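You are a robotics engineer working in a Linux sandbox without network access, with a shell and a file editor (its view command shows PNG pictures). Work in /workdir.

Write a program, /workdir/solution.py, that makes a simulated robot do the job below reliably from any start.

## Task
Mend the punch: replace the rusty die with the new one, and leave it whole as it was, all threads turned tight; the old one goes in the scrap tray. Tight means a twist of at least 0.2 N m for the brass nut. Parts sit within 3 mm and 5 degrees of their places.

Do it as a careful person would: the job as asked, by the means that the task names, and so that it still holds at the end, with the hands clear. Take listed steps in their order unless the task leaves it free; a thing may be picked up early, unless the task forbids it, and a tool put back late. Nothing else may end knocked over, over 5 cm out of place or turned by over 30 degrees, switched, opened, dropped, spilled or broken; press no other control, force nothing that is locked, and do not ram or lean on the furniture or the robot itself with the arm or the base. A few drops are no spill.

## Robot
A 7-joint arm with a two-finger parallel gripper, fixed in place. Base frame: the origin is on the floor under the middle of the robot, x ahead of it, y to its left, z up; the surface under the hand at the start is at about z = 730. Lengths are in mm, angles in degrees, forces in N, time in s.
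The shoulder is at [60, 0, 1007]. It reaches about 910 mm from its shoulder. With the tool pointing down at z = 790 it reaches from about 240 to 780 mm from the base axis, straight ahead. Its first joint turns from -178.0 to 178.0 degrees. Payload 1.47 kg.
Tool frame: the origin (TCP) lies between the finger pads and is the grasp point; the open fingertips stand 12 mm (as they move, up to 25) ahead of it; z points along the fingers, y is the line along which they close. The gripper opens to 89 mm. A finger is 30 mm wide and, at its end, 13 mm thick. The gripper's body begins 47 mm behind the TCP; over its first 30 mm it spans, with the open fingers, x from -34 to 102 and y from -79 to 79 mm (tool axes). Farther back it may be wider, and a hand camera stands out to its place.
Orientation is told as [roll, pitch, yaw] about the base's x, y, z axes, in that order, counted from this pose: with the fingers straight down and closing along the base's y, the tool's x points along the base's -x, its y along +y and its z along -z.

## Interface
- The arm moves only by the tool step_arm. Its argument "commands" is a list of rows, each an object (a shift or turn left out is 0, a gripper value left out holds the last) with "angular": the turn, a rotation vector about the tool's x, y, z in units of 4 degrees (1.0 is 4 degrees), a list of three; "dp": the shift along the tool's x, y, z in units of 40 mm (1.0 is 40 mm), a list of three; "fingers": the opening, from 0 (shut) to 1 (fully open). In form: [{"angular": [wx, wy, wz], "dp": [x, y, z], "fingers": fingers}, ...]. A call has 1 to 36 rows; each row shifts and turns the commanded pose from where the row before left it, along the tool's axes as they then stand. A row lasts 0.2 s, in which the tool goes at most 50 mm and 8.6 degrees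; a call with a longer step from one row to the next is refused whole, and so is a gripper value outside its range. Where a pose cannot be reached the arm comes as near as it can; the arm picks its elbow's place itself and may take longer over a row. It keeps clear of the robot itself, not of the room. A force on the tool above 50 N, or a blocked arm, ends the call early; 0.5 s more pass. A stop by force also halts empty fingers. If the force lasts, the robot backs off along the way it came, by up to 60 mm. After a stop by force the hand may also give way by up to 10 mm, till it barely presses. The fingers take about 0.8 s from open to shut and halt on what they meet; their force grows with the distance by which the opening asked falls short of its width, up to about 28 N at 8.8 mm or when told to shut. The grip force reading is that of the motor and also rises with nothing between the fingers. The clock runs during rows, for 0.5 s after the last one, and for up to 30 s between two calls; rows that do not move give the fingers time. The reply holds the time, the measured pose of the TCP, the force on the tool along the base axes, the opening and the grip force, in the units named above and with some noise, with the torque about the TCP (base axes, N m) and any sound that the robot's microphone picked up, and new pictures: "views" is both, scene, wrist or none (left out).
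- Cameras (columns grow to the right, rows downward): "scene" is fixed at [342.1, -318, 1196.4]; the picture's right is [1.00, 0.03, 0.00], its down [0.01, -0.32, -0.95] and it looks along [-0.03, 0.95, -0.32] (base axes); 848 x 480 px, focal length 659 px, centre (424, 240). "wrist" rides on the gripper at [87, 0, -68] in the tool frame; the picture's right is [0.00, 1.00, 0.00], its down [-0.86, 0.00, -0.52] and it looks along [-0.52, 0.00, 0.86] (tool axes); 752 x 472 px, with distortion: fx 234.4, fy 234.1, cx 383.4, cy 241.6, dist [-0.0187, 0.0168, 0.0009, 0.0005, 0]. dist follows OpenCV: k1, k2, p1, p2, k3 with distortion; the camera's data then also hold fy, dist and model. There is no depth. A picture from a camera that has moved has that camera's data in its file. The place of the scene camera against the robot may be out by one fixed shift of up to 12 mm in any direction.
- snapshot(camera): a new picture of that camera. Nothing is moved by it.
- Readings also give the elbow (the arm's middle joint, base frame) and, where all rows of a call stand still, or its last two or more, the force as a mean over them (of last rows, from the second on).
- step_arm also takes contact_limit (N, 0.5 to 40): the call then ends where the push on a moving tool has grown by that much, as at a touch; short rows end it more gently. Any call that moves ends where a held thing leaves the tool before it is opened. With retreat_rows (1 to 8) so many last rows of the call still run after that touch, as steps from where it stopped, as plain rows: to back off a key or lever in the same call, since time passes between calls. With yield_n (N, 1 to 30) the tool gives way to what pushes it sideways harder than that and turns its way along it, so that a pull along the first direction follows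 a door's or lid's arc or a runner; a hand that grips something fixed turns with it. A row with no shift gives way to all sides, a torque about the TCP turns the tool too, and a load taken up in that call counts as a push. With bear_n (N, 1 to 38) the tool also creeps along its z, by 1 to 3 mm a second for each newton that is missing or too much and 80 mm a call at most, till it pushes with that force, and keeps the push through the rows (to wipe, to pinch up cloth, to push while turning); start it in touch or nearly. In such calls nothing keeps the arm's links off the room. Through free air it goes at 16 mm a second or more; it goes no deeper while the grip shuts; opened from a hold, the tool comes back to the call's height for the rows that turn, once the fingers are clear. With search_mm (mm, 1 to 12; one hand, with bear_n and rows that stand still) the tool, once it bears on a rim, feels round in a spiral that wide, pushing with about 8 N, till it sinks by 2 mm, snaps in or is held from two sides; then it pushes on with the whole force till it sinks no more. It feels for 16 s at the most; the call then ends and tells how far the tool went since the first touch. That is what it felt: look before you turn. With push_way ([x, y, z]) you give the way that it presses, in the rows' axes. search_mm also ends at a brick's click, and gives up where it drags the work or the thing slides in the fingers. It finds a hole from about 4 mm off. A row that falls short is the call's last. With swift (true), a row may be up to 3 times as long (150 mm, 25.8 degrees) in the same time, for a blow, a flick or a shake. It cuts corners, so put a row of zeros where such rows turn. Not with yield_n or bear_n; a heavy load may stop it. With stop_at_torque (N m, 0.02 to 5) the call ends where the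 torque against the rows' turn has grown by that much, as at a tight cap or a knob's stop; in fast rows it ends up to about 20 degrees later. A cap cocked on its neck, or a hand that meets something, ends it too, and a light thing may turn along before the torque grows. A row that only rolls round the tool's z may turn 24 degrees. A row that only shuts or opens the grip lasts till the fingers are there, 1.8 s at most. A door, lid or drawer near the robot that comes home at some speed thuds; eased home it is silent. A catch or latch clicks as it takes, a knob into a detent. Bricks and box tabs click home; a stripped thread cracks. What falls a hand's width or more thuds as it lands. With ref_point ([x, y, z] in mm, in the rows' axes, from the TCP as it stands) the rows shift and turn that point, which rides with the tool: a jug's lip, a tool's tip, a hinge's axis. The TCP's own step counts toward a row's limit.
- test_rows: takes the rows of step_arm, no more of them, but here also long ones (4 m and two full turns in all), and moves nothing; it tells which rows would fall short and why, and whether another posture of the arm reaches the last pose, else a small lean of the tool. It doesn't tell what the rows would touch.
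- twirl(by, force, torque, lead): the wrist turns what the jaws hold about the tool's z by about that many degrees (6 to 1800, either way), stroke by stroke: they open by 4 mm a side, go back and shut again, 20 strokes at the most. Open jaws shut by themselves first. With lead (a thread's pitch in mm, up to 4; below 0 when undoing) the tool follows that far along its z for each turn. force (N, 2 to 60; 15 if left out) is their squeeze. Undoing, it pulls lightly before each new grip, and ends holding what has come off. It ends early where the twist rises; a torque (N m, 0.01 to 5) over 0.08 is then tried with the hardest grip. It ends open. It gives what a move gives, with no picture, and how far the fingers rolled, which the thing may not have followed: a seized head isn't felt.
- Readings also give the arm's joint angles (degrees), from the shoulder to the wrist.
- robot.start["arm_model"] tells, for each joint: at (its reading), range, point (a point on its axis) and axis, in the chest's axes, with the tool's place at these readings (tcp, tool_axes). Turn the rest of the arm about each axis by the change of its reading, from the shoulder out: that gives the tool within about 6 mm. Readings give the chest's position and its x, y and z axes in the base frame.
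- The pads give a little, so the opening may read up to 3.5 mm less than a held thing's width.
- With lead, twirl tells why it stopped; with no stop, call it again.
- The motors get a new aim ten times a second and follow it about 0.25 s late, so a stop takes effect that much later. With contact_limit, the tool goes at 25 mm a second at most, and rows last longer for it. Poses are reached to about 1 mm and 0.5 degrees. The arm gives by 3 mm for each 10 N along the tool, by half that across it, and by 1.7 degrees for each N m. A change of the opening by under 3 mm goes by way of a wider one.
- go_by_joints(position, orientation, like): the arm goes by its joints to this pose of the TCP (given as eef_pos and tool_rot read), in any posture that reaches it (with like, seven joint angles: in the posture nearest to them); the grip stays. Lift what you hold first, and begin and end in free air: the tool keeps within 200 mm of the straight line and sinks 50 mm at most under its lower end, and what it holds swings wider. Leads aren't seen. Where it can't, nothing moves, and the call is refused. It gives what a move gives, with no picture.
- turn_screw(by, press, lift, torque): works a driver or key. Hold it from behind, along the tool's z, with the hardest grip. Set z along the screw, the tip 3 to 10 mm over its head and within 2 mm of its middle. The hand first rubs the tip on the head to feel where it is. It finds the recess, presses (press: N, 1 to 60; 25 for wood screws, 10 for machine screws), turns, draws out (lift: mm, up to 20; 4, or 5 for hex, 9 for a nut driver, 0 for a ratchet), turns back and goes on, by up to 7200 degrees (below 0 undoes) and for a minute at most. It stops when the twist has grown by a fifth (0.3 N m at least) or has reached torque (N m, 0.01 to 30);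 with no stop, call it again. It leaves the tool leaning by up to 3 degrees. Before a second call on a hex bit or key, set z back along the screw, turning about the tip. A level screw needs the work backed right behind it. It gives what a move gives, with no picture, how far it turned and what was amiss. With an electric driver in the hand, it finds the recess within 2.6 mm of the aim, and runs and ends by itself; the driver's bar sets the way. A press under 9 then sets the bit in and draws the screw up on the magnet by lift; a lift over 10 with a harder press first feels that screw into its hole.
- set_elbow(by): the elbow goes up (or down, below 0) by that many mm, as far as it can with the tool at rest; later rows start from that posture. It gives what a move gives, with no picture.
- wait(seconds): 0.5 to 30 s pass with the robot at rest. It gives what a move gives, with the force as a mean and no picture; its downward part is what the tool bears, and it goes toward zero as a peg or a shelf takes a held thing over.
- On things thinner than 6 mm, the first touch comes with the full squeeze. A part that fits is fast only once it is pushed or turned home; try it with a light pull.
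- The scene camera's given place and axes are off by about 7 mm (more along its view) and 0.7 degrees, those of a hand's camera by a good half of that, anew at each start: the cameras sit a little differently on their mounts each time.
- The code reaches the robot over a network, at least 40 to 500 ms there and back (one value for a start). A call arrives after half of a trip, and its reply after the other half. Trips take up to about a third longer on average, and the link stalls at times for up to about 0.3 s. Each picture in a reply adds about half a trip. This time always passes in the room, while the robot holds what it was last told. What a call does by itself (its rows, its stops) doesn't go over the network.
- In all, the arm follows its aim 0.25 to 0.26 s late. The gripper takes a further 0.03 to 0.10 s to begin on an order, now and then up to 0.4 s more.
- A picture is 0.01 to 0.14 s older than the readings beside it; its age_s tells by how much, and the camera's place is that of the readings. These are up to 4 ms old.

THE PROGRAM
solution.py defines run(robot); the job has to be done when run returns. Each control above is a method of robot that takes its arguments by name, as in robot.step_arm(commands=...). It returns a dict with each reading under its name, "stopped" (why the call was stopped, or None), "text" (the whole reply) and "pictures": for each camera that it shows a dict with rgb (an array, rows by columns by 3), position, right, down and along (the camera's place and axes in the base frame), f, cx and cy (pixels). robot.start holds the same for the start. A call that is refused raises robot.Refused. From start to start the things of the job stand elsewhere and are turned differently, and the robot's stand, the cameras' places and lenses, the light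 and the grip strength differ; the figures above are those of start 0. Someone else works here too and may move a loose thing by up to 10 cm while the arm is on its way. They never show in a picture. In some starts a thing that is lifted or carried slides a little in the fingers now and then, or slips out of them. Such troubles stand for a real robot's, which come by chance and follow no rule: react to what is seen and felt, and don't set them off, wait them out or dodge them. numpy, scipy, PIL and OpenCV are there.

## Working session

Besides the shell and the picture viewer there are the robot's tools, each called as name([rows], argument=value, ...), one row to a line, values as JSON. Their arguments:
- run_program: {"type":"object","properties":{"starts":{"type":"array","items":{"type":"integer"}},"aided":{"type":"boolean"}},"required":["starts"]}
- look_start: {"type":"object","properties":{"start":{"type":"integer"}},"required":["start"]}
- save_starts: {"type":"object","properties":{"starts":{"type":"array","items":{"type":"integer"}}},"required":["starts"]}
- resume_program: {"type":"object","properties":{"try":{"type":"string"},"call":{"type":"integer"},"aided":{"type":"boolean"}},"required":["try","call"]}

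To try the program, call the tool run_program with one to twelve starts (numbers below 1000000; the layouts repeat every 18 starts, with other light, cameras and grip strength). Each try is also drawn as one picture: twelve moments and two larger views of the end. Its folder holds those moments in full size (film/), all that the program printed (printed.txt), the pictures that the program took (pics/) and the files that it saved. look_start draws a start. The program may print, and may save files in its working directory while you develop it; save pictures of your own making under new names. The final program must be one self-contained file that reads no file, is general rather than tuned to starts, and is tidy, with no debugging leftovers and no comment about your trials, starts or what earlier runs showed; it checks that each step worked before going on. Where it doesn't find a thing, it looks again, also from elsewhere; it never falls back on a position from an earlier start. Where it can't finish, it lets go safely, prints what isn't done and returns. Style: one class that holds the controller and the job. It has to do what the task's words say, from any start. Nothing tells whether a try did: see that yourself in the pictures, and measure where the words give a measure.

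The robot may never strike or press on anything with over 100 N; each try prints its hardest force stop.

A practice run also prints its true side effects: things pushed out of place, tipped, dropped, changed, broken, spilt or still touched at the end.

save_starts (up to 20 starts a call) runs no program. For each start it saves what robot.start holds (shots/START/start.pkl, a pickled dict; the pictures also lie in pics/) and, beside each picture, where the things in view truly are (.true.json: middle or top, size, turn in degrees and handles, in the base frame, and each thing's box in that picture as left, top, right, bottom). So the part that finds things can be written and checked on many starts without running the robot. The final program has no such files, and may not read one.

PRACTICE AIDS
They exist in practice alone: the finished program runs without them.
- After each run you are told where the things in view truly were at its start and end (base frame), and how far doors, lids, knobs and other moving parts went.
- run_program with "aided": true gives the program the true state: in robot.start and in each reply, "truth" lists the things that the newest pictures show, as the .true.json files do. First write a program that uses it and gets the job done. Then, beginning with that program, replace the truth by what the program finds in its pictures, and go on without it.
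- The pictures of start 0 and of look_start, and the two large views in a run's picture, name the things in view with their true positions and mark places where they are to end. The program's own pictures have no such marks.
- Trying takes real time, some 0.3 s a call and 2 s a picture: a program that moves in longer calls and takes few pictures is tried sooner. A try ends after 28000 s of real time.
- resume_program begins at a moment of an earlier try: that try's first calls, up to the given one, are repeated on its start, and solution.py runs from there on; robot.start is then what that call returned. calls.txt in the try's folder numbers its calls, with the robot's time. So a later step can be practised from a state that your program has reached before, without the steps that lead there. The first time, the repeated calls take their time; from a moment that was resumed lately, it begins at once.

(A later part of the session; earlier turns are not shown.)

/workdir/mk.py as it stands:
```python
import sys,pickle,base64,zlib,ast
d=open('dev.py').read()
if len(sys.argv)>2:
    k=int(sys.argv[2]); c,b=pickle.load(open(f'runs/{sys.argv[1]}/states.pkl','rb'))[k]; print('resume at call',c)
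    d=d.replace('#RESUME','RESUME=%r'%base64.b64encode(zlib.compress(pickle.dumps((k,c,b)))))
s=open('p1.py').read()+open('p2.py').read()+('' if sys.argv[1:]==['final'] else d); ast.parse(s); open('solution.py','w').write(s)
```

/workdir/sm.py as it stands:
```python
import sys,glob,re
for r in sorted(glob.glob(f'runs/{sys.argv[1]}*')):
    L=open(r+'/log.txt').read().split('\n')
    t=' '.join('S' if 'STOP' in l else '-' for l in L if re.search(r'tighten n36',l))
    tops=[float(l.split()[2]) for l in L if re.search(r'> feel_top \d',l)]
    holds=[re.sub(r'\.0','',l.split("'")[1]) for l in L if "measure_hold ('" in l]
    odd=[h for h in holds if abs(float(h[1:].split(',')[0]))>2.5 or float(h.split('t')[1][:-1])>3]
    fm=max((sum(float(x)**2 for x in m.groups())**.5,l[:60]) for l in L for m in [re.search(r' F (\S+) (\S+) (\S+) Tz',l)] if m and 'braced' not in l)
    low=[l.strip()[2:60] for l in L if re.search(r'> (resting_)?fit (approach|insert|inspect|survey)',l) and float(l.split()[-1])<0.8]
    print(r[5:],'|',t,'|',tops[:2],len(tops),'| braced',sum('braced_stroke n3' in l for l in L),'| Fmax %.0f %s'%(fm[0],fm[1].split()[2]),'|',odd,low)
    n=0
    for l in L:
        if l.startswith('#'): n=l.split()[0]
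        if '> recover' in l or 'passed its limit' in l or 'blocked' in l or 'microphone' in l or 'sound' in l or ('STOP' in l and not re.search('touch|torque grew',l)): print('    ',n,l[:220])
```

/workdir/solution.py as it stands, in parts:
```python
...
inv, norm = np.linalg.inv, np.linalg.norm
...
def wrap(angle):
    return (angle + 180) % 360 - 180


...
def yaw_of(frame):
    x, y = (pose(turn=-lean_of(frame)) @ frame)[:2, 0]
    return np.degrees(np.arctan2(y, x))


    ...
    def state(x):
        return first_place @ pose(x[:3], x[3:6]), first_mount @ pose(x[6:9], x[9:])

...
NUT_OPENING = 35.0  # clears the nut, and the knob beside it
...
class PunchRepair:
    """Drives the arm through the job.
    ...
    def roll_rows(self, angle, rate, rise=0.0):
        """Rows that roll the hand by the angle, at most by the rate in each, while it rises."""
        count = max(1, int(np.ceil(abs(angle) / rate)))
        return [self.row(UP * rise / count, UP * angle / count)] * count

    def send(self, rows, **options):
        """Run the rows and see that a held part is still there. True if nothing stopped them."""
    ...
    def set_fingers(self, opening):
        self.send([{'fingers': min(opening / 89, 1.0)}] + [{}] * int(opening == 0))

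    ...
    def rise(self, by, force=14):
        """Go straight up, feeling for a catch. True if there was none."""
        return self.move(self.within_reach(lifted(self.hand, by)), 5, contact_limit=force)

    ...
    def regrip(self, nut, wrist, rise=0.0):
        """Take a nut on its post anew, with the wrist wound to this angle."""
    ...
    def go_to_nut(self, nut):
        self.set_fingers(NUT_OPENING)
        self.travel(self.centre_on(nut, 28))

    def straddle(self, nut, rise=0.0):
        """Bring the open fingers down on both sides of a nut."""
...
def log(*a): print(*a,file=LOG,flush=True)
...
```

run_program(starts=[198,199,200,201,202,203,204,205,206,207,208,209], aided=true)

```text
start 198: the program ran to its end; ended at 1217 s after 645 calls; force stops 0; side effects: none; picture: runs/041_start198/film.png
truly, at the start (base frame, mm): die middle [464.0, 469.0, 739.0], turned -152.0 degrees; stripper pad middle [304.0, 431.0, 777.0], turned -45.0 degrees; punch head middle [304.0, 431.0, 795.0], turned -45.0 degrees; brass nut middle [269.0, 467.0, 803.0], turned -45.0 degrees; brass nut middle [339.0, 396.0, 803.0], turned -45.0 degrees; rusty die middle [304.0, 431.0, 761.0], turned -45.0 degrees; scrap tray top [205.0, 686.0, 734.0], turned -45.0 degrees; scrap tray middle [205.0, 686.0, 745.0], turned -45.0 degrees
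truly, at the end (base frame, mm): die middle [304.0, 431.0, 761.0], turned -46.0 degrees; stripper pad middle [304.0, 431.0, 777.0], turned -45.0 degrees; punch head middle [303.0, 431.0, 795.0], turned -45.0 degrees; brass nut middle [269.0, 467.0, 803.0], turned -4.0 degrees; brass nut middle [339.0, 396.0, 803.0], turned -64.0 degrees; rusty die middle [201.0, 687.0, 743.0], turned 44.0 degrees; scrap tray top [205.0, 686.0, 734.0], turned -45.0 degrees; scrap tray middle [205.0, 686.0, 745.0], turned -45.0 degrees; leaflet middle [579.0, 583.0, 863.0], turned -47.0 degrees
Trying again: the fingers missed the nut.
Trying again: the nut slipped out of the fingers.
The punch has its new die, and the rusty one is in the scrap tray.

start 199: the program ran to its end; ended at 1262 s after 662 calls; force stops 0; side effects: none; picture: runs/041_start199/film.png
truly, at the start (base frame, mm): die middle [387.0, 403.0, 739.0], turned 139.0 degrees; stripper pad middle [198.0, 537.0, 777.0], turned -45.0 degrees; punch head middle [198.0, 537.0, 795.0], turned -45.0 degrees; brass nut middle [163.0, 573.0, 803.0], turned -45.0 degrees; brass nut middle [233.0, 502.0, 803.0], turned -45.0 degrees; rusty die middle [198.0, 537.0, 761.0], turned -45.0 degrees; scrap tray top [302.0, 623.0, 734.0], turned -130.0 degrees; scrap tray middle [302.0, 623.0, 745.0], turned -130.0 degrees
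truly, at the end (base frame, mm): die middle [198.0, 538.0, 761.0], turned -45.0 degrees; stripper pad middle [198.0, 537.0, 777.0], turned -45.0 degrees; punch head middle [197.0, 538.0, 795.0], turned -45.0 degrees; brass nut middle [163.0, 573.0, 803.0], turned -119.0 degrees; brass nut middle [233.0, 502.0, 803.0], turned -154.0 degrees; rusty die middle [302.0, 622.0, 743.0], turned -39.0 degrees; scrap tray top [302.0, 623.0, 734.0], turned -130.0 degrees; scrap tray middle [302.0, 623.0, 745.0], turned -130.0 degrees; leaflet middle [482.0, 773.0, 863.0], turned -40.0 degrees
Trying again: the new die slipped out of the fingers.
Trying again: the pad needs a better grip.
Trying again: the pad slipped out of the fingers.
The punch has its new die, and the rusty one is in the scrap tray.

start 200: the program ran to its end; ended at 964 s after 556 calls; force stops 0; side effects: none; picture: runs/041_start200/film.png
truly, at the start (base frame, mm): die middle [340.0, 408.0, 739.0], turned -115.0 degrees; stripper pad middle [163.0, 502.0, 777.0], turned -45.0 degrees; punch head middle [163.0, 502.0, 795.0], turned -45.0 degrees; brass nut middle [127.0, 537.0, 803.0], turned -45.0 degrees; brass nut middle [198.0, 467.0, 803.0], turned -45.0 degrees; rusty die middle [163.0, 502.0, 761.0], turned -45.0 degrees; scrap tray top [63.0, 757.0, 734.0], turned -45.0 degrees; scrap tray middle [63.0, 757.0, 745.0], turned -45.0 degrees
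truly, at the end (base frame, mm): die middle [162.0, 502.0, 761.0], turned -45.0 degrees; stripper pad middle [162.0, 503.0, 777.0], turned -45.0 degrees; punch head middle [162.0, 502.0, 795.0], turned -45.0 degrees; brass nut middle [127.0, 537.0, 803.0], turned -118.0 degrees; brass nut middle [198.0, 467.0, 803.0], turned -112.0 degrees; rusty die middle [65.0, 764.0, 743.0], turned -136.0 degrees; scrap tray top [63.0, 757.0, 734.0], turned -45.0 degrees; leaflet middle [416.0, 669.0, 863.0], turned -56.0 degrees; scrap tray middle [63.0, 757.0, 745.0], turned -45.0 degrees
The punch has its new die, and the rusty one is in the scrap tray.

start 201: the program ran to its end; ended at 954 s after 581 calls; force stops 0; side effects: none; picture: runs/041_start201/film.png
truly, at the start (base frame, mm): die middle [529.0, 530.0, 739.0], turned -103.0 degrees; stripper pad middle [339.0, 537.0, 777.0], turned -45.0 degrees; punch head middle [339.0, 537.0, 795.0], turned -45.0 degrees; brass nut middle [304.0, 573.0, 803.0], turned -45.0 degrees; brass nut middle [375.0, 502.0, 803.0], turned -45.0 degrees; rusty die middle [339.0, 537.0, 761.0], turned -45.0 degrees; scrap tray top [240.0, 792.0, 734.0], turned -45.0 degrees
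truly, at the end (base frame, mm): die middle [339.0, 537.0, 761.0], turned -45.0 degrees; stripper pad middle [339.0, 538.0, 777.0], turned -45.0 degrees; punch head middle [339.0, 538.0, 795.0], turned -45.0 degrees; brass nut middle [304.0, 573.0, 803.0], turned 38.0 degrees; brass nut middle [375.0, 502.0, 803.0], turned -97.0 degrees; rusty die middle [241.0, 806.0, 743.0], turned -135.0 degrees; scrap tray top [240.0, 792.0, 734.0], turned -45.0 degrees; scrap tray middle [240.0, 792.0, 745.0], turned -45.0 degrees; leaflet middle [496.0, 851.0, 863.0], turned -58.0 degrees
Trying again: the fingers missed the nut.
The punch has its new die, and the rusty one is in the scrap tray.

start 202: the program ran to its end; ended at 912 s after 569 calls; force stops 0; side effects: none; picture: runs/041_start202/film.png
truly, at the start (base frame, mm): die middle [282.0, 573.0, 739.0], turned 150.0 degrees; stripper pad middle [127.0, 537.0, 777.0], turned -45.0 degrees; punch head middle [127.0, 537.0, 795.0], turned -45.0 degrees; brass nut middle [92.0, 573.0, 803.0], turned -45.0 degrees; brass nut middle [163.0, 502.0, 803.0], turned -45.0 degrees; rusty die middle [127.0, 537.0, 761.0], turned -45.0 degrees; scrap tray top [28.0, 792.0, 734.0], turned -45.0 degrees
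truly, at the end (base frame, mm): die middle [127.0, 537.0, 761.0], turned -45.0 degrees; stripper pad middle [127.0, 537.0, 777.0], turned -45.0 degrees; punch head middle [127.0, 537.0, 795.0], turned -45.0 degrees; brass nut middle [92.0, 573.0, 803.0], turned 86.0 degrees; brass nut middle [163.0, 502.0, 803.0], turned -113.0 degrees; rusty die middle [26.0, 800.0, 743.0], turned 45.0 degrees; scrap tray top [28.0, 792.0, 734.0], turned -45.0 degrees; scrap tray middle [28.0, 792.0, 745.0], turned -45.0 degrees; leaflet middle [296.0, 896.0, 863.0], turned -44.0 degrees
The punch has its new die, and the rusty one is in the scrap tray.

start 203: the program ran to its end; ended at 1087 s after 545 calls; force stops 0; side effects: none; picture: runs/041_start203/film.png
truly, at the start (base frame, mm): die middle [519.0, 403.0, 739.0], turned 50.0 degrees; stripper pad middle [304.0, 431.0, 777.0], turned -45.0 degrees; punch head middle [304.0, 431.0, 795.0], turned -45.0 degrees; brass nut middle [269.0, 467.0, 803.0], turned -45.0 degrees; brass nut middle [339.0, 396.0, 803.0], turned -45.0 degrees; rusty die middle [304.0, 431.0, 761.0], turned -45.0 degrees; scrap tray top [205.0, 686.0, 734.0], turned -45.0 degrees
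truly, at the end (base frame, mm): die middle [304.0, 432.0, 761.0], turned -45.0 degrees; stripper pad middle [304.0, 431.0, 777.0], turned -45.0 degrees; punch head middle [303.0, 431.0, 795.0], turned -45.0 degrees; brass nut middle [269.0, 467.0, 803.0], turned 65.0 degrees; brass nut middle [339.0, 396.0, 803.0], turned -68.0 degrees; rusty die middle [205.0, 687.0, 743.0], turned 45.0 degrees; scrap tray top [205.0, 686.0, 734.0], turned -45.0 degrees; scrap tray middle [205.0, 686.0, 745.0], turned -45.0 degrees; leaflet middle [596.0, 634.0, 863.0], turned -41.0 degrees
The punch has its new die, and the rusty one is in the scrap tray.

start 204: the program ran to its end; ended at 1123 s after 567 calls; force stops 0; side effects: none; picture: runs/041_start204/film.png
truly, at the start (base frame, mm): die middle [461.0, 437.0, 739.0], turned -70.0 degrees; stripper pad middle [198.0, 537.0, 777.0], turned -45.0 degrees; punch head middle [198.0, 537.0, 795.0], turned -45.0 degrees; brass nut middle [163.0, 573.0, 803.0], turned -45.0 degrees; brass nut middle [233.0, 502.0, 803.0], turned -45.0 degrees; rusty die middle [198.0, 537.0, 761.0], turned -45.0 degrees; scrap tray top [99.0, 792.0, 734.0], turned -45.0 degrees; scrap tray middle [99.0, 792.0, 745.0], turned -45.0 degrees
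truly, at the end (base frame, mm): die middle [198.0, 537.0, 761.0], turned -45.0 degrees; stripper pad middle [198.0, 537.0, 777.0], turned -45.0 degrees; punch head middle [198.0, 537.0, 795.0], turned -45.0 degrees; brass nut middle [163.0, 573.0, 803.0], turned 14.0 degrees; brass nut middle [233.0, 502.0, 803.0], turned -112.0 degrees; rusty die middle [101.0, 804.0, 743.0], turned -134.0 degrees; scrap tray top [101.0, 795.0, 734.0], turned -43.0 degrees; leaflet middle [432.0, 707.0, 863.0], turned -47.0 degrees; scrap tray middle [101.0, 795.0, 745.0], turned -43.0 degrees
Trying again: the rusty die slipped out of the fingers.
The punch has its new die, and the rusty one is in the scrap tray.

start 205: the program ran to its end; ended at 987 s after 541 calls; force stops 0; side effects: none; picture: runs/041_start205/film.png
truly, at the start (base frame, mm): die middle [378.0, 385.0, 739.0], turned -39.0 degrees; stripper pad middle [163.0, 502.0, 777.0], turned -45.0 degrees; punch head middle [163.0, 502.0, 795.0], turned -45.0 degrees; brass nut middle [127.0, 537.0, 803.0], turned -45.0 degrees; brass nut middle [198.0, 467.0, 803.0], turned -45.0 degrees; rusty die middle [163.0, 502.0, 761.0], turned -45.0 degrees; scrap tray top [63.0, 757.0, 734.0], turned -45.0 degrees
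truly, at the end (base frame, mm): die middle [163.0, 502.0, 761.0], turned -45.0 degrees; stripper pad middle [163.0, 502.0, 777.0], turned -45.0 degrees; punch head middle [163.0, 502.0, 795.0], turned -45.0 degrees; brass nut middle [127.0, 537.0, 803.0], turned 72.0 degrees; brass nut middle [198.0, 467.0, 803.0], turned -114.0 degrees; rusty die middle [64.0, 762.0, 743.0], turned -135.0 degrees; scrap tray top [63.0, 757.0, 734.0], turned -45.0 degrees; scrap tray middle [63.0, 757.0, 745.0], turned -45.0 degrees; leaflet middle [376.0, 744.0, 863.0], turned -41.0 degrees
The punch has its new die, and the rusty one is in the scrap tray.

start 206: the program ran to its end; ended at 1026 s after 548 calls; force stops 0; side effects: none; picture: runs/041_start206/film.png
truly, at the start (base frame, mm): die middle [201.0, 321.0, 739.0], turned -84.0 degrees; stripper pad middle [233.0, 431.0, 777.0], turned -45.0 degrees; punch head middle [233.0, 431.0, 795.0], turned -45.0 degrees; brass nut middle [198.0, 467.0, 803.0], turned -45.0 degrees; brass nut middle [269.0, 396.0, 803.0], turned -45.0 degrees; rusty die middle [233.0, 431.0, 761.0], turned -45.0 degrees; scrap tray top [134.0, 686.0, 734.0], turned -45.0 degrees
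truly, at the end (base frame, mm): die middle [233.0, 431.0, 761.0], turned -45.0 degrees; stripper pad middle [233.0, 431.0, 777.0], turned -45.0 degrees; punch head middle [233.0, 431.0, 795.0], turned -45.0 degrees; brass nut middle [198.0, 467.0, 803.0], turned 78.0 degrees; brass nut middle [269.0, 396.0, 803.0], turned -111.0 degrees; rusty die middle [133.0, 686.0, 743.0], turned 45.0 degrees; scrap tray top [134.0, 686.0, 734.0], turned -45.0 degrees; scrap tray middle [134.0, 686.0, 745.0], turned -45.0 degrees; leaflet middle [469.0, 694.0, 863.0], turned -44.0 degrees
The punch has its new die, and the rusty one is in the scrap tray.

start 207: the program ran to its end; ended at 1039 s after 621 calls; force stops 0; side effects: none; picture: runs/041_start207/film.png
truly, at the start (base frame, mm): die middle [528.0, 103.0, 739.0], turned -151.0 degrees; stripper pad middle [420.0, 290.0, 777.0], turned -90.0 degrees; punch head middle [420.0, 290.0, 795.0], turned -90.0 degrees; brass nut middle [420.0, 340.0, 803.0], turned -90.0 degrees; brass nut middle [420.0, 240.0, 803.0], turned -90.0 degrees; rusty die middle [420.0, 290.0, 761.0], turned -90.0 degrees; scrap tray top [558.0, 238.0, 734.0], turned -174.0 degrees; scrap tray middle [558.0, 238.0, 745.0], turned -174.0 degrees; leaflet middle [774.0, 333.0, 863.0], turned -86.0 degrees
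truly, at the end (base frame, mm): die middle [420.0, 289.0, 761.0], turned -90.0 degrees; stripper pad middle [420.0, 290.0, 777.0], turned -90.0 degrees; punch head middle [420.0, 290.0, 795.0], turned -90.0 degrees; brass nut middle [420.0, 340.0, 803.0], turned -161.0 degrees; brass nut middle [420.0, 240.0, 803.0], turned -179.0 degrees; rusty die middle [557.0, 237.0, 743.0], turned -84.0 degrees; scrap tray top [558.0, 238.0, 734.0], turned -174.0 degrees; scrap tray middle [558.0, 238.0, 745.0], turned -174.0 degrees; leaflet middle [774.0, 333.0, 863.0], turned -86.0 degrees
The punch has its new die, and the rusty one is in the scrap tray.

start 208: the program ran to its end; ended at 1172 s after 604 calls; force stops 0; side effects: none; picture: runs/041_start208/film.png
truly, at the start (base frame, mm): die middle [524.0, 95.0, 739.0], turned 126.0 degrees; stripper pad middle [420.0, 240.0, 777.0], turned -90.0 degrees; punch head middle [420.0, 240.0, 795.0], turned -90.0 degrees; brass nut middle [420.0, 290.0, 803.0], turned -90.0 degrees; brass nut middle [420.0, 190.0, 803.0], turned -90.0 degrees; rusty die middle [420.0, 240.0, 761.0], turned -90.0 degrees; scrap tray top [530.0, 490.0, 734.0], turned -90.0 degrees
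truly, at the end (base frame, mm): die middle [420.0, 239.0, 761.0], turned -90.0 degrees; stripper pad middle [420.0, 240.0, 777.0], turned -90.0 degrees; punch head middle [420.0, 239.0, 795.0], turned -90.0 degrees; brass nut middle [420.0, 290.0, 803.0], turned 9.0 degrees; brass nut middle [420.0, 190.0, 803.0], turned -144.0 degrees; rusty die middle [529.0, 490.0, 743.0], turned -179.0 degrees; scrap tray top [530.0, 490.0, 734.0], turned -90.0 degrees; scrap tray middle [530.0, 490.0, 745.0], turned -90.0 degrees; leaflet middle [739.0, 271.0, 863.0], turned -86.0 degrees
Trying again: the nut slipped out of the fingers.
Trying again: the nut slipped out of the fingers.
The punch has its new die, and the rusty one is in the scrap tray.

start 209: the program ran to its end; ended at 917 s after 564 calls; force stops 0; side effects: none; picture: runs/041_start209/film.png
truly, at the start (base frame, mm): die middle [401.0, 348.0, 739.0], turned 166.0 degrees; stripper pad middle [304.0, 502.0, 777.0], turned -45.0 degrees; punch head middle [304.0, 502.0, 795.0], turned -45.0 degrees; brass nut middle [269.0, 537.0, 803.0], turned -45.0 degrees; brass nut middle [339.0, 467.0, 803.0], turned -45.0 degrees; rusty die middle [304.0, 502.0, 761.0], turned -45.0 degrees; scrap tray top [205.0, 757.0, 734.0], turned -45.0 degrees
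truly, at the end (base frame, mm): die middle [305.0, 502.0, 761.0], turned -45.0 degrees; stripper pad middle [304.0, 502.0, 777.0], turned -45.0 degrees; punch head middle [304.0, 502.0, 795.0], turned -45.0 degrees; brass nut middle [269.0, 537.0, 803.0], turned 79.0 degrees; brass nut middle [339.0, 467.0, 803.0], turned -138.0 degrees; rusty die middle [206.0, 759.0, 743.0], turned 47.0 degrees; scrap tray top [205.0, 757.0, 734.0], turned -45.0 degrees; scrap tray middle [205.0, 757.0, 745.0], turned -45.0 degrees; leaflet middle [554.0, 746.0, 863.0], turned -52.0 degrees
The punch has its new die, and the rusty one is in the scrap tray.
```

```bash
cd /workdir; python sm.py 041; ls runs/041_start198; grep -n "tighten" runs/041_start198/log.txt | cut -c1-200 | head -40
```

```text
041_start198 | S S S S | [106.1, 106.0] 11 | braced 1 | Fmax 7 take_off.unscrew | [] ['resting_fit approach (0.0,0.9,43.0|0.0,t0.0) 0.78', 'resting_fit approach (-129.6,-89.4,0.0|2.8,t0.0) 0.73']
     #322   > recover the fingers missed the nut
     #343 #343 684.2 screw_on.travel n15 (-130.8,-92.9,48.0|-180.0,t0.4) F 0.4 -0.4 0.6 Tz 0.02 w 0.1 q13 43 36 q7 141 STOP row 3: the held thing left the tool
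     #345   > recover the nut slipped out of the fingers
041_start199 | S S S S | [106.0, 106.2] 11 | braced 1 | Fmax 6 screw_on | [] []
     #252 #252 457.6 enter.hover.travel n32 (175.0,-1.2,78.3|-38.1,t0.1) F -0.6 -0.1 -0.3 Tz -0.02 w 0.0 q13 70 -13 q7 -44 STOP row 13: the held thing left the tool
     #254   > recover the new die slipped out of the fingers
     #322   > recover the pad needs a better grip
     #324 #324 629.2 lay_down.swing.travel n26 (79.0,-8.1,121.5|19.0,t0.3) F 1.9 -0.5 0.9 Tz 0.02 w 0.0 q13 29 42 q7 -73 STOP row 8: the held thing left the tool
     #326   > recover the pad slipped out of the fingers
041_start200 | S S S S | [106.0, 105.9] 10 | braced 1 | Fmax 8 screw_on | [] []
041_start201 | - S S S S | [106.1, 106.1] 10 | braced 1 | Fmax 5 screw_on | [] []
     #310   > recover the fingers missed the nut
041_start202 | S S S S | [106.1, 105.9] 10 | braced 1 | Fmax 7 screw_on | [] ['resting_fit approach (0.4,0.4,43.0|-0.1,t0.0) 0.78']
041_start203 | - S - S S S | [106.3, 106.0] 9 | braced 1 | Fmax 6 take_off.loosen | [] []
     #260 #260 515.8 insert.push_home n3 (0.1,-0.3,47.6|179.8,t0.2) F -1.01 -1.69 2.59 Tz -0.01 w 50.1 q13 56 4 q7 108 STOP row 3: it sank and bears again, or is held from two sides
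041_start204 | - S S S S | [106.0, 106.1] 10 | braced 1 | Fmax 5 screw_on | [] ['resting_fit approach (-0.7,-0.3,22.0|0.0,t0.0) 0.79', 'resting_fit insert (0.1,0.3,43.0|0.3,t0.0) 0.79']
     #231 #231 452.6 scrap.approach.travel n28 (-246.4,-1.3,91.7|-88.4,t20.8) F -1.0 -1.2 -0.2 Tz 0.05 w 0.1 q13 92 2 q7 51 STOP row 22: the held thing left the tool
     #233   > recover the rusty die slipped out of the fingers
041_start205 | - S S S S | [106.1, 106.0] 10 | braced 1 | Fmax 7 screw_on | [] ['resting_fit approach (0.1,0.3,43.0|-0.1,t0.0) 0.78']
041_start206 | - S S S S | [106.1, 106.0] 10 | braced 1 | Fmax 7 screw_on | [] []
041_start207 | S S S S | [106.1, 106.1] 11 | braced 4 | Fmax 7 take_off.unscrew | [] ['resting_fit approach (-217.3,-77.6,0.0|-179.9,t0.0) 0.03']
041_start208 | - S S S S | [106.2, 106.3] 10 | braced 1 | Fmax 5 take_off.unscrew | [] ['fit survey (-2.8,-4.2,0.0|-0.3,t0.0) 0.0', 'resting_fit approach (-170.6,-0.4,0.0|32.3,t0.0) 0.78', 'resting_fit approach (-169.9,-21.1,0.0|-180.0,t0.0) 0.69']
     #122   > recover the nut slipped out of the fingers
     #214 #214 398.8 park.set_down.lower n21 (171.2,-0.0,41.1|81.8,t0.2) F -0.1 -0.8 0.4 Tz -0.02 w 0.2 q13 5 6 q7 -160 STOP row 7: the held thing left the tool
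     #216   > recover the nut slipped out of the fingers
041_start209 | - S S S S | [106.1, 106.0] 11 | braced 1 | Fmax 8 screw_on | [] []
calls.txt
film
film.png
log.txt
map.png
pics
printed.txt
shots.pkl
solution.py
states.pkl
705:#581 1095.4 tighten.go_to_nut.set_fingers n1 (51.3,-0.5,111.5|4.5,t0.3) F -0.34 -0.13 -0.2 Tz -0.01 w 34.7 q13 28 27 q7 -78 
706:#582 1098.3 tighten.go_to_nut.travel n10 (-49.7,-0.1,120.6|4.6,t0.1) F 0.4 0.1 -0.1 Tz -0.01 w 34.7 q13 37 30 q7 -65 
707:#583 1099.6 tighten.straddle.settle n1 (-51.2,1.1,111.8|4.6,t0.1) F 1.0 0.1 0.4 Tz -0.02 w 34.7 q13 38 30 q7 -64 
708:#584 1100.6 tighten.straddle.settle n1 (-48.6,0.4,109.7|4.6,t0.1) F 0.0 0.0 -0.5 Tz -0.03 w 34.7 q13 37 30 q7 -65 
709:#585 1101.7 tighten.straddle.settle n1 (-50.8,-1.1,111.2|4.6,t0.4) F 0.0 0.5 0.4 Tz 0.0 w 34.7 q13 38 30 q7 -64 
710:#586 1102.7 tighten.straddle.settle n1 (-49.7,-0.4,110.0|4.6,t0.1) F 0.7 -0.7 0.1 Tz 0.01 w 34.7 q13 38 30 q7 -64 
711:#587 1104.6 tighten.straddle.lower n5 (-50.7,0.8,93.2|4.6,t0.1) F 0.2 0.0 0.1 Tz 0.01 w 34.7 q13 38 29 q7 -63 
713:#589 1106.8 tighten.regrip.wind n2 (-50.2,0.9,93.6|31.2,t0.5) F -0.3 0.0 -0.1 Tz 0.0 w 34.7 q13 34 34 q7 -87 
714:#590 1107.8 tighten_nuts.tighten.regrip n1 (-50.0,0.1,94.7|31.1,t0.3) F -0.1 0.7 -0.2 Tz 0.0 w 34.7 q13 34 34 q7 -88 
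715:#591 1109.4 tighten.regrip.set_fingers n2 (-50.1,0.1,94.6|31.1,t0.3) F 0.02 0.41 0.09 Tz -0.01 w 26.0 q13 34 34 q7 -88 
716:#592 1118.7 tighten_nuts.tighten n36 (-50.0,-0.1,94.1|-59.2,t0.4) F 0.9 1.2 0.8 Tz -0.16 w 26.0 q13 47 20 q7 -4 STOP row 31: the torque grew by the amount asked
717:#593 1121.9 tighten_nuts.tighten n12 (-50.0,0.5,94.0|-94.6,t0.4) F 0.6 -0.3 2.0 Tz 0.21 w 26.0 q13 52 15 q7 30 
718:#594 1123.1 tighten_nuts.tighten.set_fingers n1 (-49.9,0.1,93.5|-95.3,t0.5) F 0.05 -0.18 0.74 Tz 0.03 w 34.4 q13 52 15 q7 30 
719:#595 1125.1 tighten_nuts.tighten.rise n6 (-50.7,-0.6,122.2|-95.2,t0.5) F 0.1 -0.4 0.2 Tz -0.03 w 34.4 q13 51 15 q7 30 
720:#596 1126.1 tighten.go_to_nut.set_fingers n1 (-50.2,-0.2,122.6|-95.3,t0.5) F 0.01 0.19 -0.13 Tz -0.01 w 34.4 q13 51 15 q7 30 
721:#597 1129.0 tighten.go_to_nut.travel n10 (51.2,1.0,124.2|-95.1,t0.4) F -0.11 0.09 -0.06 Tz -0.02 w 34.4 q13 43 12 q7 17 
722:#598 1130.4 tighten.straddle.settle n1 (50.7,0.3,111.1|-95.1,t0.2) F 0.9 0.3 0.3 Tz 0.02 w 34.4 q13 43 12 q7 18 
723:#599 1131.4 tighten.straddle.settle n1 (49.5,0.4,110.2|-95.1,t0.2) F 0.1 -0.3 0.0 Tz 0.02 w 34.4 q13 43 12 q7 18 
724:#600 1132.4 tighten.straddle.settle n1 (50.5,-0.5,111.3|-95.1,t0.2) F 0.7 0.7 -0.7 Tz 0.0 w 34.4 q13 43 12 q7 18 
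725:#601 1133.4 tighten.straddle.settle n1 (49.9,0.3,110.4|-95.1,t0.5) F -0.4 0.2 0.1 Tz 0.02 w 34.4 q13 43 12 q7 17 
726:#602 1135.2 tighten.straddle.lower n5 (48.8,-1.0,91.1|-95.1,t0.2) F 0.2 -0.3 0.3 Tz -0.01 w 34.4 q13 44 12 q7 19 
728:#604 1138.2 tighten.regrip.wind n5 (48.5,-1.3,91.9|13.4,t0.3) F 0.5 -0.3 -0.2 Tz 0.05 w 34.4 q13 28 28 q7 -85 
729:#605 1139.2 tighten_nuts.tighten.regrip n1 (49.0,-0.3,93.4|13.4,t0.1) F 1.6 0.4 0.4 Tz 0.03 w 34.4 q13 28 28 q7 -86 
730:#606 1140.8 tighten.regrip.set_fingers n2 (49.4,-0.3,93.3|13.4,t0.1) F 0.18 -0.12 0.25 Tz -0.05 w 26.4 q13 28 28 q7 -86 
731:#607 1143.5 tighten_nuts.tighten n36 (49.6,0.2,93.3|0.8,t0.2) F -1.3 -0.3 -0.4 Tz -0.17 w 26.0 q13 29 26 q7 -74 STOP row 6: the torque grew by the amount asked
732:#608 1146.7 tighten_nuts.tighten n12 (49.9,-0.1,92.5|-34.3,t0.2) F 1.3 1.9 -0.4 Tz 0.21 w 26.0 q13 34 21 q7 -40 
733:#609 1147.9 tighten_nuts.tighten.set_fingers n1 (50.6,-0.8,93.6|-34.9,t0.5) F 0.07 0.24 -0.88 Tz 0.03 w 35.2 q13 34 21 q7 -40 
734:#610 1149.9 tighten_nuts.tighten.rise n6 (49.3,-0.8,122.0|-34.9,t0.4) F -0.3 0.0 -0.4 Tz -0.03 w 35.2 q13 33 22 q7 -41 
735:#611 1151.0 tighten.go_to_nut.set_fingers n1 (49.3,-0.7,121.7|-34.9,t0.5) F 0.0 -0.02 -0.37 Tz -0.02 w 35.2 q13 33 22 q7 -41 
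736:#612 1153.9 tighten.go_to_nut.travel n10 (-49.5,-0.2,123.6|-34.8,t0.2) F 0.09 0.1 -0.01 Tz 0.01 w 35.2 q13 42 25 q7 -27 
737:#613 1155.2 tighten.straddle.settle n1 (-50.1,0.6,110.7|-34.8,t0.2) F 0.2 -0.3 0.2 Tz 0.01 w 35.2 q13 42 25 q7 -27 
738:#614 1156.2 tighten.straddle.settle n1 (-49.2,-0.6,110.4|-34.8,t0.3) F -0.6 -0.2 -0.1 Tz 0.0 w 35.2 q13 42 25 q7 -27 
739:#615 1157.4 tighten.straddle.settle n1 (-50.1,0.8,110.1|-34.9,t0.2) F -0.3 -0.2 0.1 Tz 0.02 w 35.2 q13 42 25 q7 -26 
740:#616 1158.4 tighten.straddle.settle n1 (-50.7,-0.4,110.4|-34.8,t0.2) F 0.3 -0.5 -0.4 Tz -0.02 w 35.2 q13 42 25 q7 -26 
741:#617 1160.2 tighten.straddle.lower n5 (-49.5,0.6,92.8|-34.8,t0.3) F -0.1 0.7 0.0 Tz -0.02 w 35.2 q13 43 24 q7 -26 
743:#619 1162.7 tighten.regrip.wind n3 (-49.7,0.8,92.4|29.6,t0.4) F -0.7 1.1 -0.3 Tz 0.0 w 35.2 q13 32 36 q7 -86 
744:#620 1163.7 tighten_nuts.tighten.regrip n1 (-50.2,0.1,93.7|29.4,t0.2) F 0.1 0.2 0.1 Tz 0.0 w 35.2 q13 32 36 q7 -86 
745:#621 1165.3 tighten.regrip.set_fingers n2 (-50.0,0.1,93.8|29.3,t0.1) F 0.03 -0.32 0.21 Tz -0.08 w 26.4 q13 32 36 q7 -85 
746:#622 1166.7 tighten_nuts.tighten n36 (-50.2,0.1,93.9|25.1,t0.1) F -0.5 -1.2 0.7 Tz -0.07 w 26.1 q13 33 35 q7 -82 STOP row 3: the torque grew by the amount asked
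747:#623 1169.8 tighten_nuts.tighten n12 (-51.3,0.4,93.8|-10.0,t0.1) F 0.5 0.7 2.4 Tz 0.23 w 26.8 q13 38 29 q7 -49 
```

View /workdir/runs/041_start199/film.png

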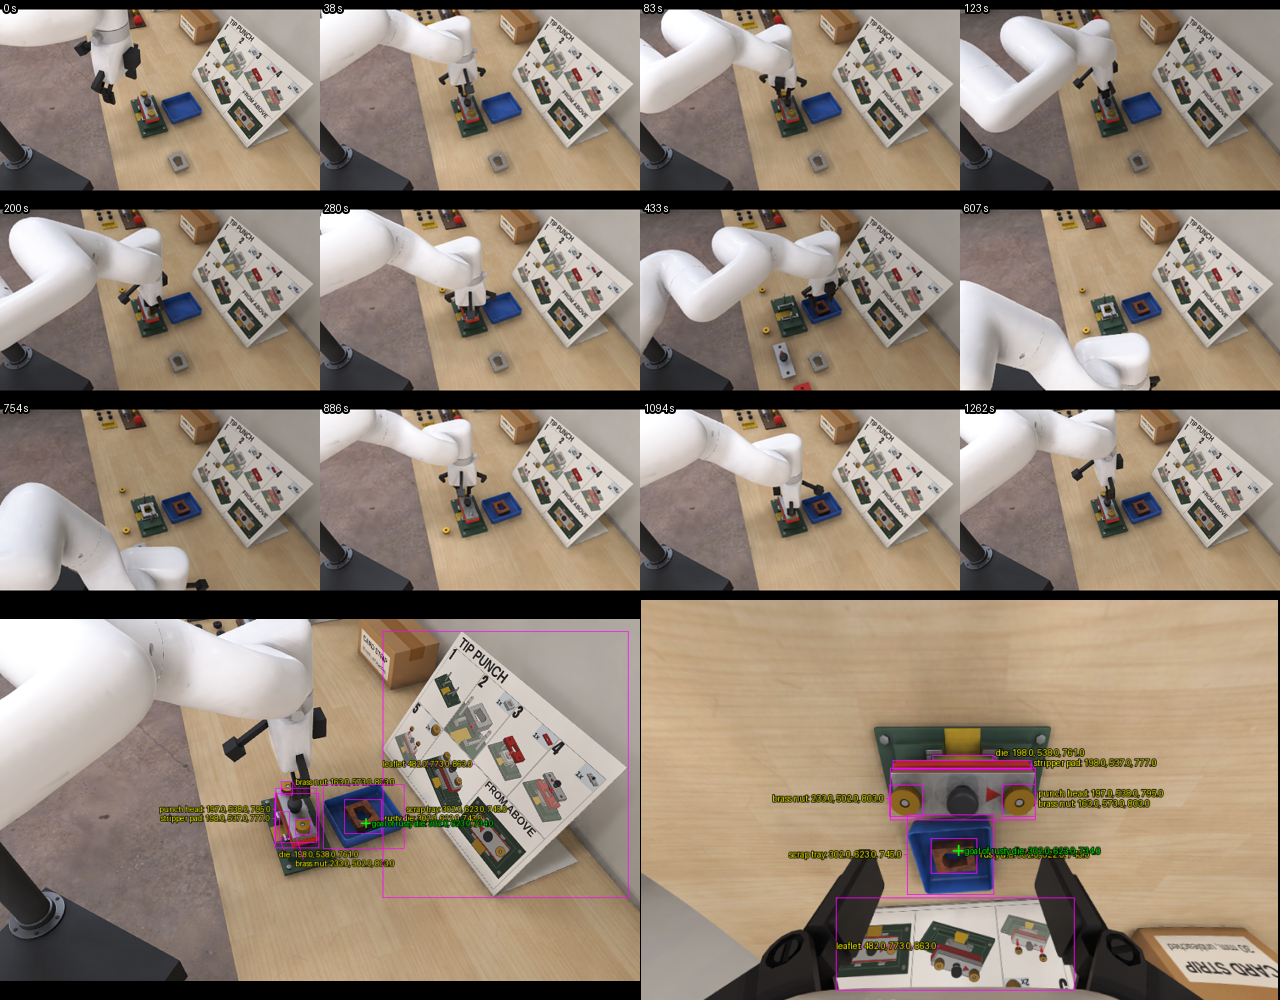

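```bash
cd /workdir && for r in runs/041_* runs/03[56]_*; do echo $r $(grep "tighten n12" $r/log.txt | sed 's/.*Tz \(\S*\) .*/\1/') '| before:' $(grep "tighten.regrip.set_fingers n2" $r/log.txt | sed 's/.*Tz \(\S*\) .*/\1/'); done; sed -n '/^#31[4-9]/,/^#346/p' runs/041_start198/log.txt | cut -c1-230
```

```text
runs/041_start198 0.21 0.21 0.23 0.2 | before: -0.01 -0.05 -0.08 0.04
runs/041_start199 0.25 0.06 0.23 0.18 | before: 0.01 0.02 0.05 0.05
runs/041_start200 0.08 0.1 0.31 0.27 | before: -0.03 -0.02 -0.01 0.12
runs/041_start201 0.09 0.08 0.3 0.14 | before: -0.04 -0.02 -0.02 0.04 0.03
runs/041_start202 0.04 -0.06 0.24 0.15 | before: 0.01 0.01 0.08 0.04
runs/041_start203 -0.02 0.12 0.25 0.22 | before: 0.03 -0.01 -0.01 0.01 0.01 0.05
runs/041_start204 0.06 -0.13 0.25 0.18 | before: -0.04 -0.02 -0.01 0.03 0.09
runs/041_start205 0.07 0.35 0.32 0.24 | before: 0.05 -0.01 0.03 -0.04 -0.01
runs/041_start206 0.14 -0.12 0.25 0.18 | before: 0.03 -0.01 -0.03 0.03 -0.01
runs/041_start207 0.3 0.22 0.1 0.19 | before: -0.02 0.01 -0.05 0.0
runs/041_start208 0.09 0.19 0.3 0.36 | before: -0.02 0.02 0.03 0.02 0.0
runs/041_start209 0.28 0.12 0.19 0.23 | before: 0.01 0.03 -0.02 0.0 0.01
runs/035_start103 0.25 0.08 0.24 0.24 | before: -0.04 0.01 0.01 -0.03 0.01 -0.05
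runs/035_start111 0.2 0.12 0.24 0.15 | before: -0.06 -0.03 -0.01 -0.09 0.04
runs/036_start101 0.29 0.24 0.35 0.33 | before: 0.0 0.0 0.01 0.07 -0.08 -0.09
runs/036_start1010 0.19 0.31 0.2 0.2 | before: -0.01 -0.02 0.0 0.0 0.01
runs/036_start1012 0.0 0.26 0.27 0.09 | before: 0.01 -0.02 0.02 0.05 -0.01
runs/036_start102 0.14 0.03 0.26 0.23 | before: -0.02 -0.01 -0.02 0.03 0.1
runs/036_start1042 0.17 0.01 0.15 0.24 | before: -0.03 0.0 0.03 -0.03
runs/036_start130 | before:
#314 625.7 pick.approach.travel n29 (-60.4,-97.6,77.2|-0.1,t0.2) F 0.7 0.2 0.6 Tz 0.03 w 89.0 q13 34 37 q7 -56 
#315 626.7 pick.approach.look n1 (-60.5,-97.6,77.1|-0.1,t0.2) F 0.15 0.08 0.14 Tz 0.01 w 89.0 q13 34 37 q7 -56 
  PIC 27 nut(-60.1,-97.0,0.0|-129.1,t0)
  > resting_fit approach (-60.1,-96.1,0.0|87.4,t0.0) 0.88
  > approach ('nut', '(-60.1,-96.1,0.0|87.4,t0.0)')
#316 628.5 pick.set_fingers n1 (-60.5,-97.6,77.1|-0.1,t0.2) F 0.18 -0.34 -0.15 Tz 0.0 w 41.1 q13 34 37 q7 -56 
#317 630.6 pick.settle n2 (-59.9,-95.5,44.6|-0.1,t0.2) F 0.2 0.0 0.0 Tz 0.01 w 41.1 q13 37 34 q7 -51 
#318 631.5 pick.settle n1 (-59.9,-96.6,45.2|-0.1,t0.3) F -0.4 -0.3 -0.1 Tz 0.03 w 41.1 q13 36 34 q7 -51 
#319 633.3 pick.lower n5 (-60.0,-95.7,26.7|0.5,t0.2) F 0.7 0.2 -0.5 Tz 0.0 w 41.1 q13 38 32 q7 -49 
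#320 634.9 pick.close_on.set_fingers n2 (-60.3,-95.4,26.9|0.5,t0.2) F -0.21 0.05 0.07 Tz 0.0 w 0.0 q13 38 32 q7 -49 
#321 636.1 recover.set_fingers n1 (-60.3,-95.4,26.8|0.5,t0.2) F -0.09 0.03 0.12 Tz -0.04 w 9.9 q13 38 32 q7 -49 
#322 638.1 recover.rise n6 (-61.1,-94.3,57.0|0.5,t0.2) F 1.1 -0.7 -0.3 Tz -0.01 w 9.9 q13 35 36 q7 -53 
  > recover the fingers missed the nut
#323 642.7 search.look_around.travel n18 (-59.9,-96.9,175.3|89.6,t0.0) F -0.6 0.4 -1.2 Tz 0.01 w 9.9 q13 34 38 q7 -156 
#324 643.7 search.look_around.look n1 (-59.9,-97.1,175.0|89.6,t0.0) F 0.0 0.06 0.06 Tz -0.02 w 9.9 q13 34 38 q7 -156 
  PIC 28 nut(-129.4,-94.1,0.0|-129.1,t0)
#325 648.0 search.look_around.travel n16 (-60.1,-97.2,175.6|0.2,t0.2) F 0.5 0.0 -0.1 Tz -0.02 w 9.9 q13 30 41 q7 -67 
#326 649.1 look_around.travel.raise_elbow ELBOW {'by': 150} (-59.9,-97.3,175.4|0.2,t0.2) [30.1, -5.0, 41.1, 131.8, 4.3, 52.2, -66.9] [54.6, 40.3, 1303.7] None 
#327 650.1 search.look_around.look n1 (-59.9,-97.3,175.4|0.2,t0.2) F 0.03 0.12 -0.11 Tz 0.0 w 9.9 q13 30 41 q7 -67 
  PIC 29 nut(-129.4,-94.1,0.0|-129.1,t0)
#328 654.6 search.look_around.travel n17 (-60.7,-95.4,174.3|-90.1,t0.2) F 0.4 -0.3 0.0 Tz 0.01 w 9.9 q13 27 45 q7 24 
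#329 655.7 look_around.travel.raise_elbow ELBOW {'by': 150} (-60.8,-95.2,174.4|-90.1,t0.2) [26.7, -4.8, 44.6, 131.7, 4.0, 51.7, 23.7] [55.9, 38.3, 1300.0] None 
#330 656.7 search.look_around.look n1 (-60.8,-95.2,174.5|-90.1,t0.2) F -0.18 0.4 0.14 Tz -0.03 w 9.9 q13 27 45 q7 24 
  PIC 30 nut(-129.4,-94.1,0.0|-129.1,t0)
#331 660.9 search.look_around.travel n16 (-59.9,-96.1,175.2|179.9,t0.1) F 0.5 -0.2 0.1 Tz -0.02 w 9.9 q13 23 48 q7 113 
#332 662.0 look_around.travel.raise_elbow ELBOW {'by': 150} (-59.9,-96.1,175.1|179.9,t0.2) [22.7, -5.3, 48.4, 131.6, 5.0, 52.2, 112.9] [53.1, 37.7, 1301.6] None 
#333 663.1 search.look_around.look n1 (-59.9,-96.1,175.1|179.9,t0.2) F -0.17 -0.05 -0.04 Tz 0.01 w 9.9 q13 23 48 q7 113 
  PIC 31 nut(-129.4,-94.1,0.0|-129.1,t0)
  > look_around ('nut', '(-129.7,-94.5,-0.3|-126.4,t1.8)', 0.89)
#334 668.5 pick.set_fingers n1 (-59.9,-96.1,175.1|179.9,t0.2) F 0.12 -0.16 0.09 Tz 0.03 w 88.7 q13 23 48 q7 113 
#335 672.0 pick.approach.travel n12 (-129.2,-94.9,67.9|-180.0,t0.1) F -0.4 -0.4 -0.5 Tz -0.04 w 88.7 q13 33 46 q7 142 
#336 673.2 approach.travel.raise_elbow ELBOW {'by': 150} (-129.0,-94.6,68.2|-180.0,t0.1) [39.5, 18.9, 39.8, 129.2, -19.7, 37.7, 138.5] [139.5, 109.3, 1271.2] None 
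#337 674.2 pick.approach.look n1 (-129.0,-94.7,68.1|-180.0,t0.1) F -0.07 0.23 -0.17 Tz 0.02 w 88.7 q13 40 40 q7 138 
  PIC 32 nut(-129.4,-94.1,0.0|-129.1,t0)
  > resting_fit approach (-129.9,-94.1,0.0|-126.4,t0.0) 0.88
  > approach ('nut', '(-129.9,-94.1,0.0|-126.4,t0.0)')
#338 676.3 pick.set_fingers n1 (-129.0,-94.7,68.1|-180.0,t0.1) F -0.07 0.06 -0.04 Tz 0.0 w 40.0 q13 40 40 q7 138 
#339 678.0 pick.settle n1 (-129.7,-94.1,45.3|-180.0,t0.1) F -0.6 -0.6 0.2 Tz 0.01 w 40.0 q13 42 37 q7 141 
#340 679.8 pick.lower n5 (-130.0,-94.7,26.7|179.9,t0.4) F 0.3 0.0 -0.1 Tz 0.01 w 40.0 q13 44 34 q7 144 
#341 681.4 pick.close_on.set_fingers n2 (-130.0,-94.6,26.8|179.9,t0.4) F -0.26 0.01 -0.01 Tz 0.02 w 26.6 q13 44 34 q7 144 
#342 682.8 pick.lift_clear.rise n3 (-130.2,-93.8,38.3|179.9,t0.4) F -0.9 0.0 0.4 Tz 0.02 w 25.5 q13 43 36 q7 142 
#343 684.2 screw_on.travel n15 (-130.8,-92.9,48.0|-180.0,t0.4) F 0.4 -0.4 0.6 Tz 0.02 w 0.1 q13 43 36 q7 141 STOP row 3: the held thing left the tool
#344 685.4 recover.set_fingers n1 (-129.7,-93.6,46.9|179.9,t0.4) F 0.17 0.08 0.12 Tz -0.01 w 10.1 q13 43 36 q7 141 
#345 687.4 recover.rise n6 (-130.0,-94.3,77.3|-180.0,t0.4) F 0.6 0.2 0.2 Tz 0.01 w 10.1 q13 40 39 q7 138 
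  > recover the nut slipped out of the fingers
#346 695.7 search.look_around.travel n36 (-130.7,-92.0,164.7|75.0,t0.2) F 0.2 -0.5 0.0 Tz 0.02 w 10.1 q13 1 92 q7 -94 
```

```bash
cd /workdir && python mk.py 041_start206 12 && cat >> solution.py <<'E'

def _probe(self):
    for nut in self.nuts:
        self.go_to_nut(nut); self.straddle(nut); self.regrip(nut, 30)
        y0=yaw_of(self.hand); out=[]
        for k in range(16):
            self.send(self.roll_rows(1.5 if k else 0, 0.5), views='wrist')
            t=[t for t in self.state['truth'] if 'nut' in t['name'] and norm(np.array(t['centre'][:2])-nut.home[:2,3])<9]
            out.append('%.0f:%.2f:%s'%(wrap(yaw_of(self.hand)-y0), self.state['torque'][2], t[0]['yaw'] if t else None))
        print(' '.join(out))
        self.set_fingers(NUT_OPENING); self.rise(28)
PunchRepair.inspect=_probe
E
grep "== step 12" runs/041_start20[2469]/log.txt
```

```text
resume at call 540
runs/041_start202/log.txt:== step 12 at call 563
runs/041_start204/log.txt:== step 12 at call 560
runs/041_start206/log.txt:== step 12 at call 540
runs/041_start209/log.txt:== step 12 at call 557
```

resume_program(try="041_start206", call=540, aided=true)

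```text
start 206: the program ran to its end; ended at 1030 s after 12 calls; force stops 0; side effects: none; picture: runs/042_start206/film.png
truly, at the start (base frame, mm): die middle [201.0, 321.0, 739.0], turned -84.0 degrees; stripper pad middle [233.0, 431.0, 777.0], turned -45.0 degrees; punch head middle [233.0, 431.0, 795.0], turned -45.0 degrees; brass nut middle [198.0, 467.0, 803.0], turned -45.0 degrees; brass nut middle [269.0, 396.0, 803.0], turned -45.0 degrees; rusty die middle [233.0, 431.0, 761.0], turned -45.0 degrees; scrap tray top [134.0, 686.0, 734.0], turned -45.0 degrees
truly, at the end (base frame, mm): die middle [234.0, 431.0, 761.0], turned -45.0 degrees; stripper pad middle [327.0, 229.0, 737.0], turned -45.0 degrees; punch head middle [233.0, 431.0, 791.0], turned -45.0 degrees; brass nut middle [128.0, 396.0, 737.0], turned -177.0 degrees; brass nut middle [269.0, 396.0, 804.0], turned -7.0 degrees; rusty die middle [133.0, 686.0, 743.0], turned 45.0 degrees; scrap tray top [134.0, 686.0, 734.0], turned -45.0 degrees; scrap tray middle [134.0, 686.0, 745.0], turned -45.0 degrees; leaflet middle [469.0, 694.0, 863.0], turned -44.0 degrees
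Stopped: the nut is no longer on its post. Not done: the last check.
```

```bash
cd /workdir && cat > exp_probe.py <<'E'

_inspect=PunchRepair.inspect
def _probe(self):
    _inspect(self)
    for nut in self.nuts:
        self.go_to_nut(nut); self.straddle(nut); self.regrip(nut, 30)
        y0=yaw_of(self.hand); out=[]
        for k in range(14):
            self.send(self.roll_rows(1.5 if k else 0, 0.5)+[{}]*3, views='wrist')
            t=[t for t in self.state['truth'] if 'nut' in t['name'] and norm(np.array(t['centre'][:2])-nut.home[:2,3])<9]
            out.append('%.0f:%.2f:%s'%(wrap(yaw_of(self.hand)-y0), self.state['torque'][2], t[0]['yaw'] if t else None))
        log('PROBE',' '.join(out))
        self.set_fingers(NUT_OPENING); self.rise(28)
PunchRepair.inspect=_probe
E
python mk.py; cat exp_probe.py >> solution.py
```

```text
(no output)
```

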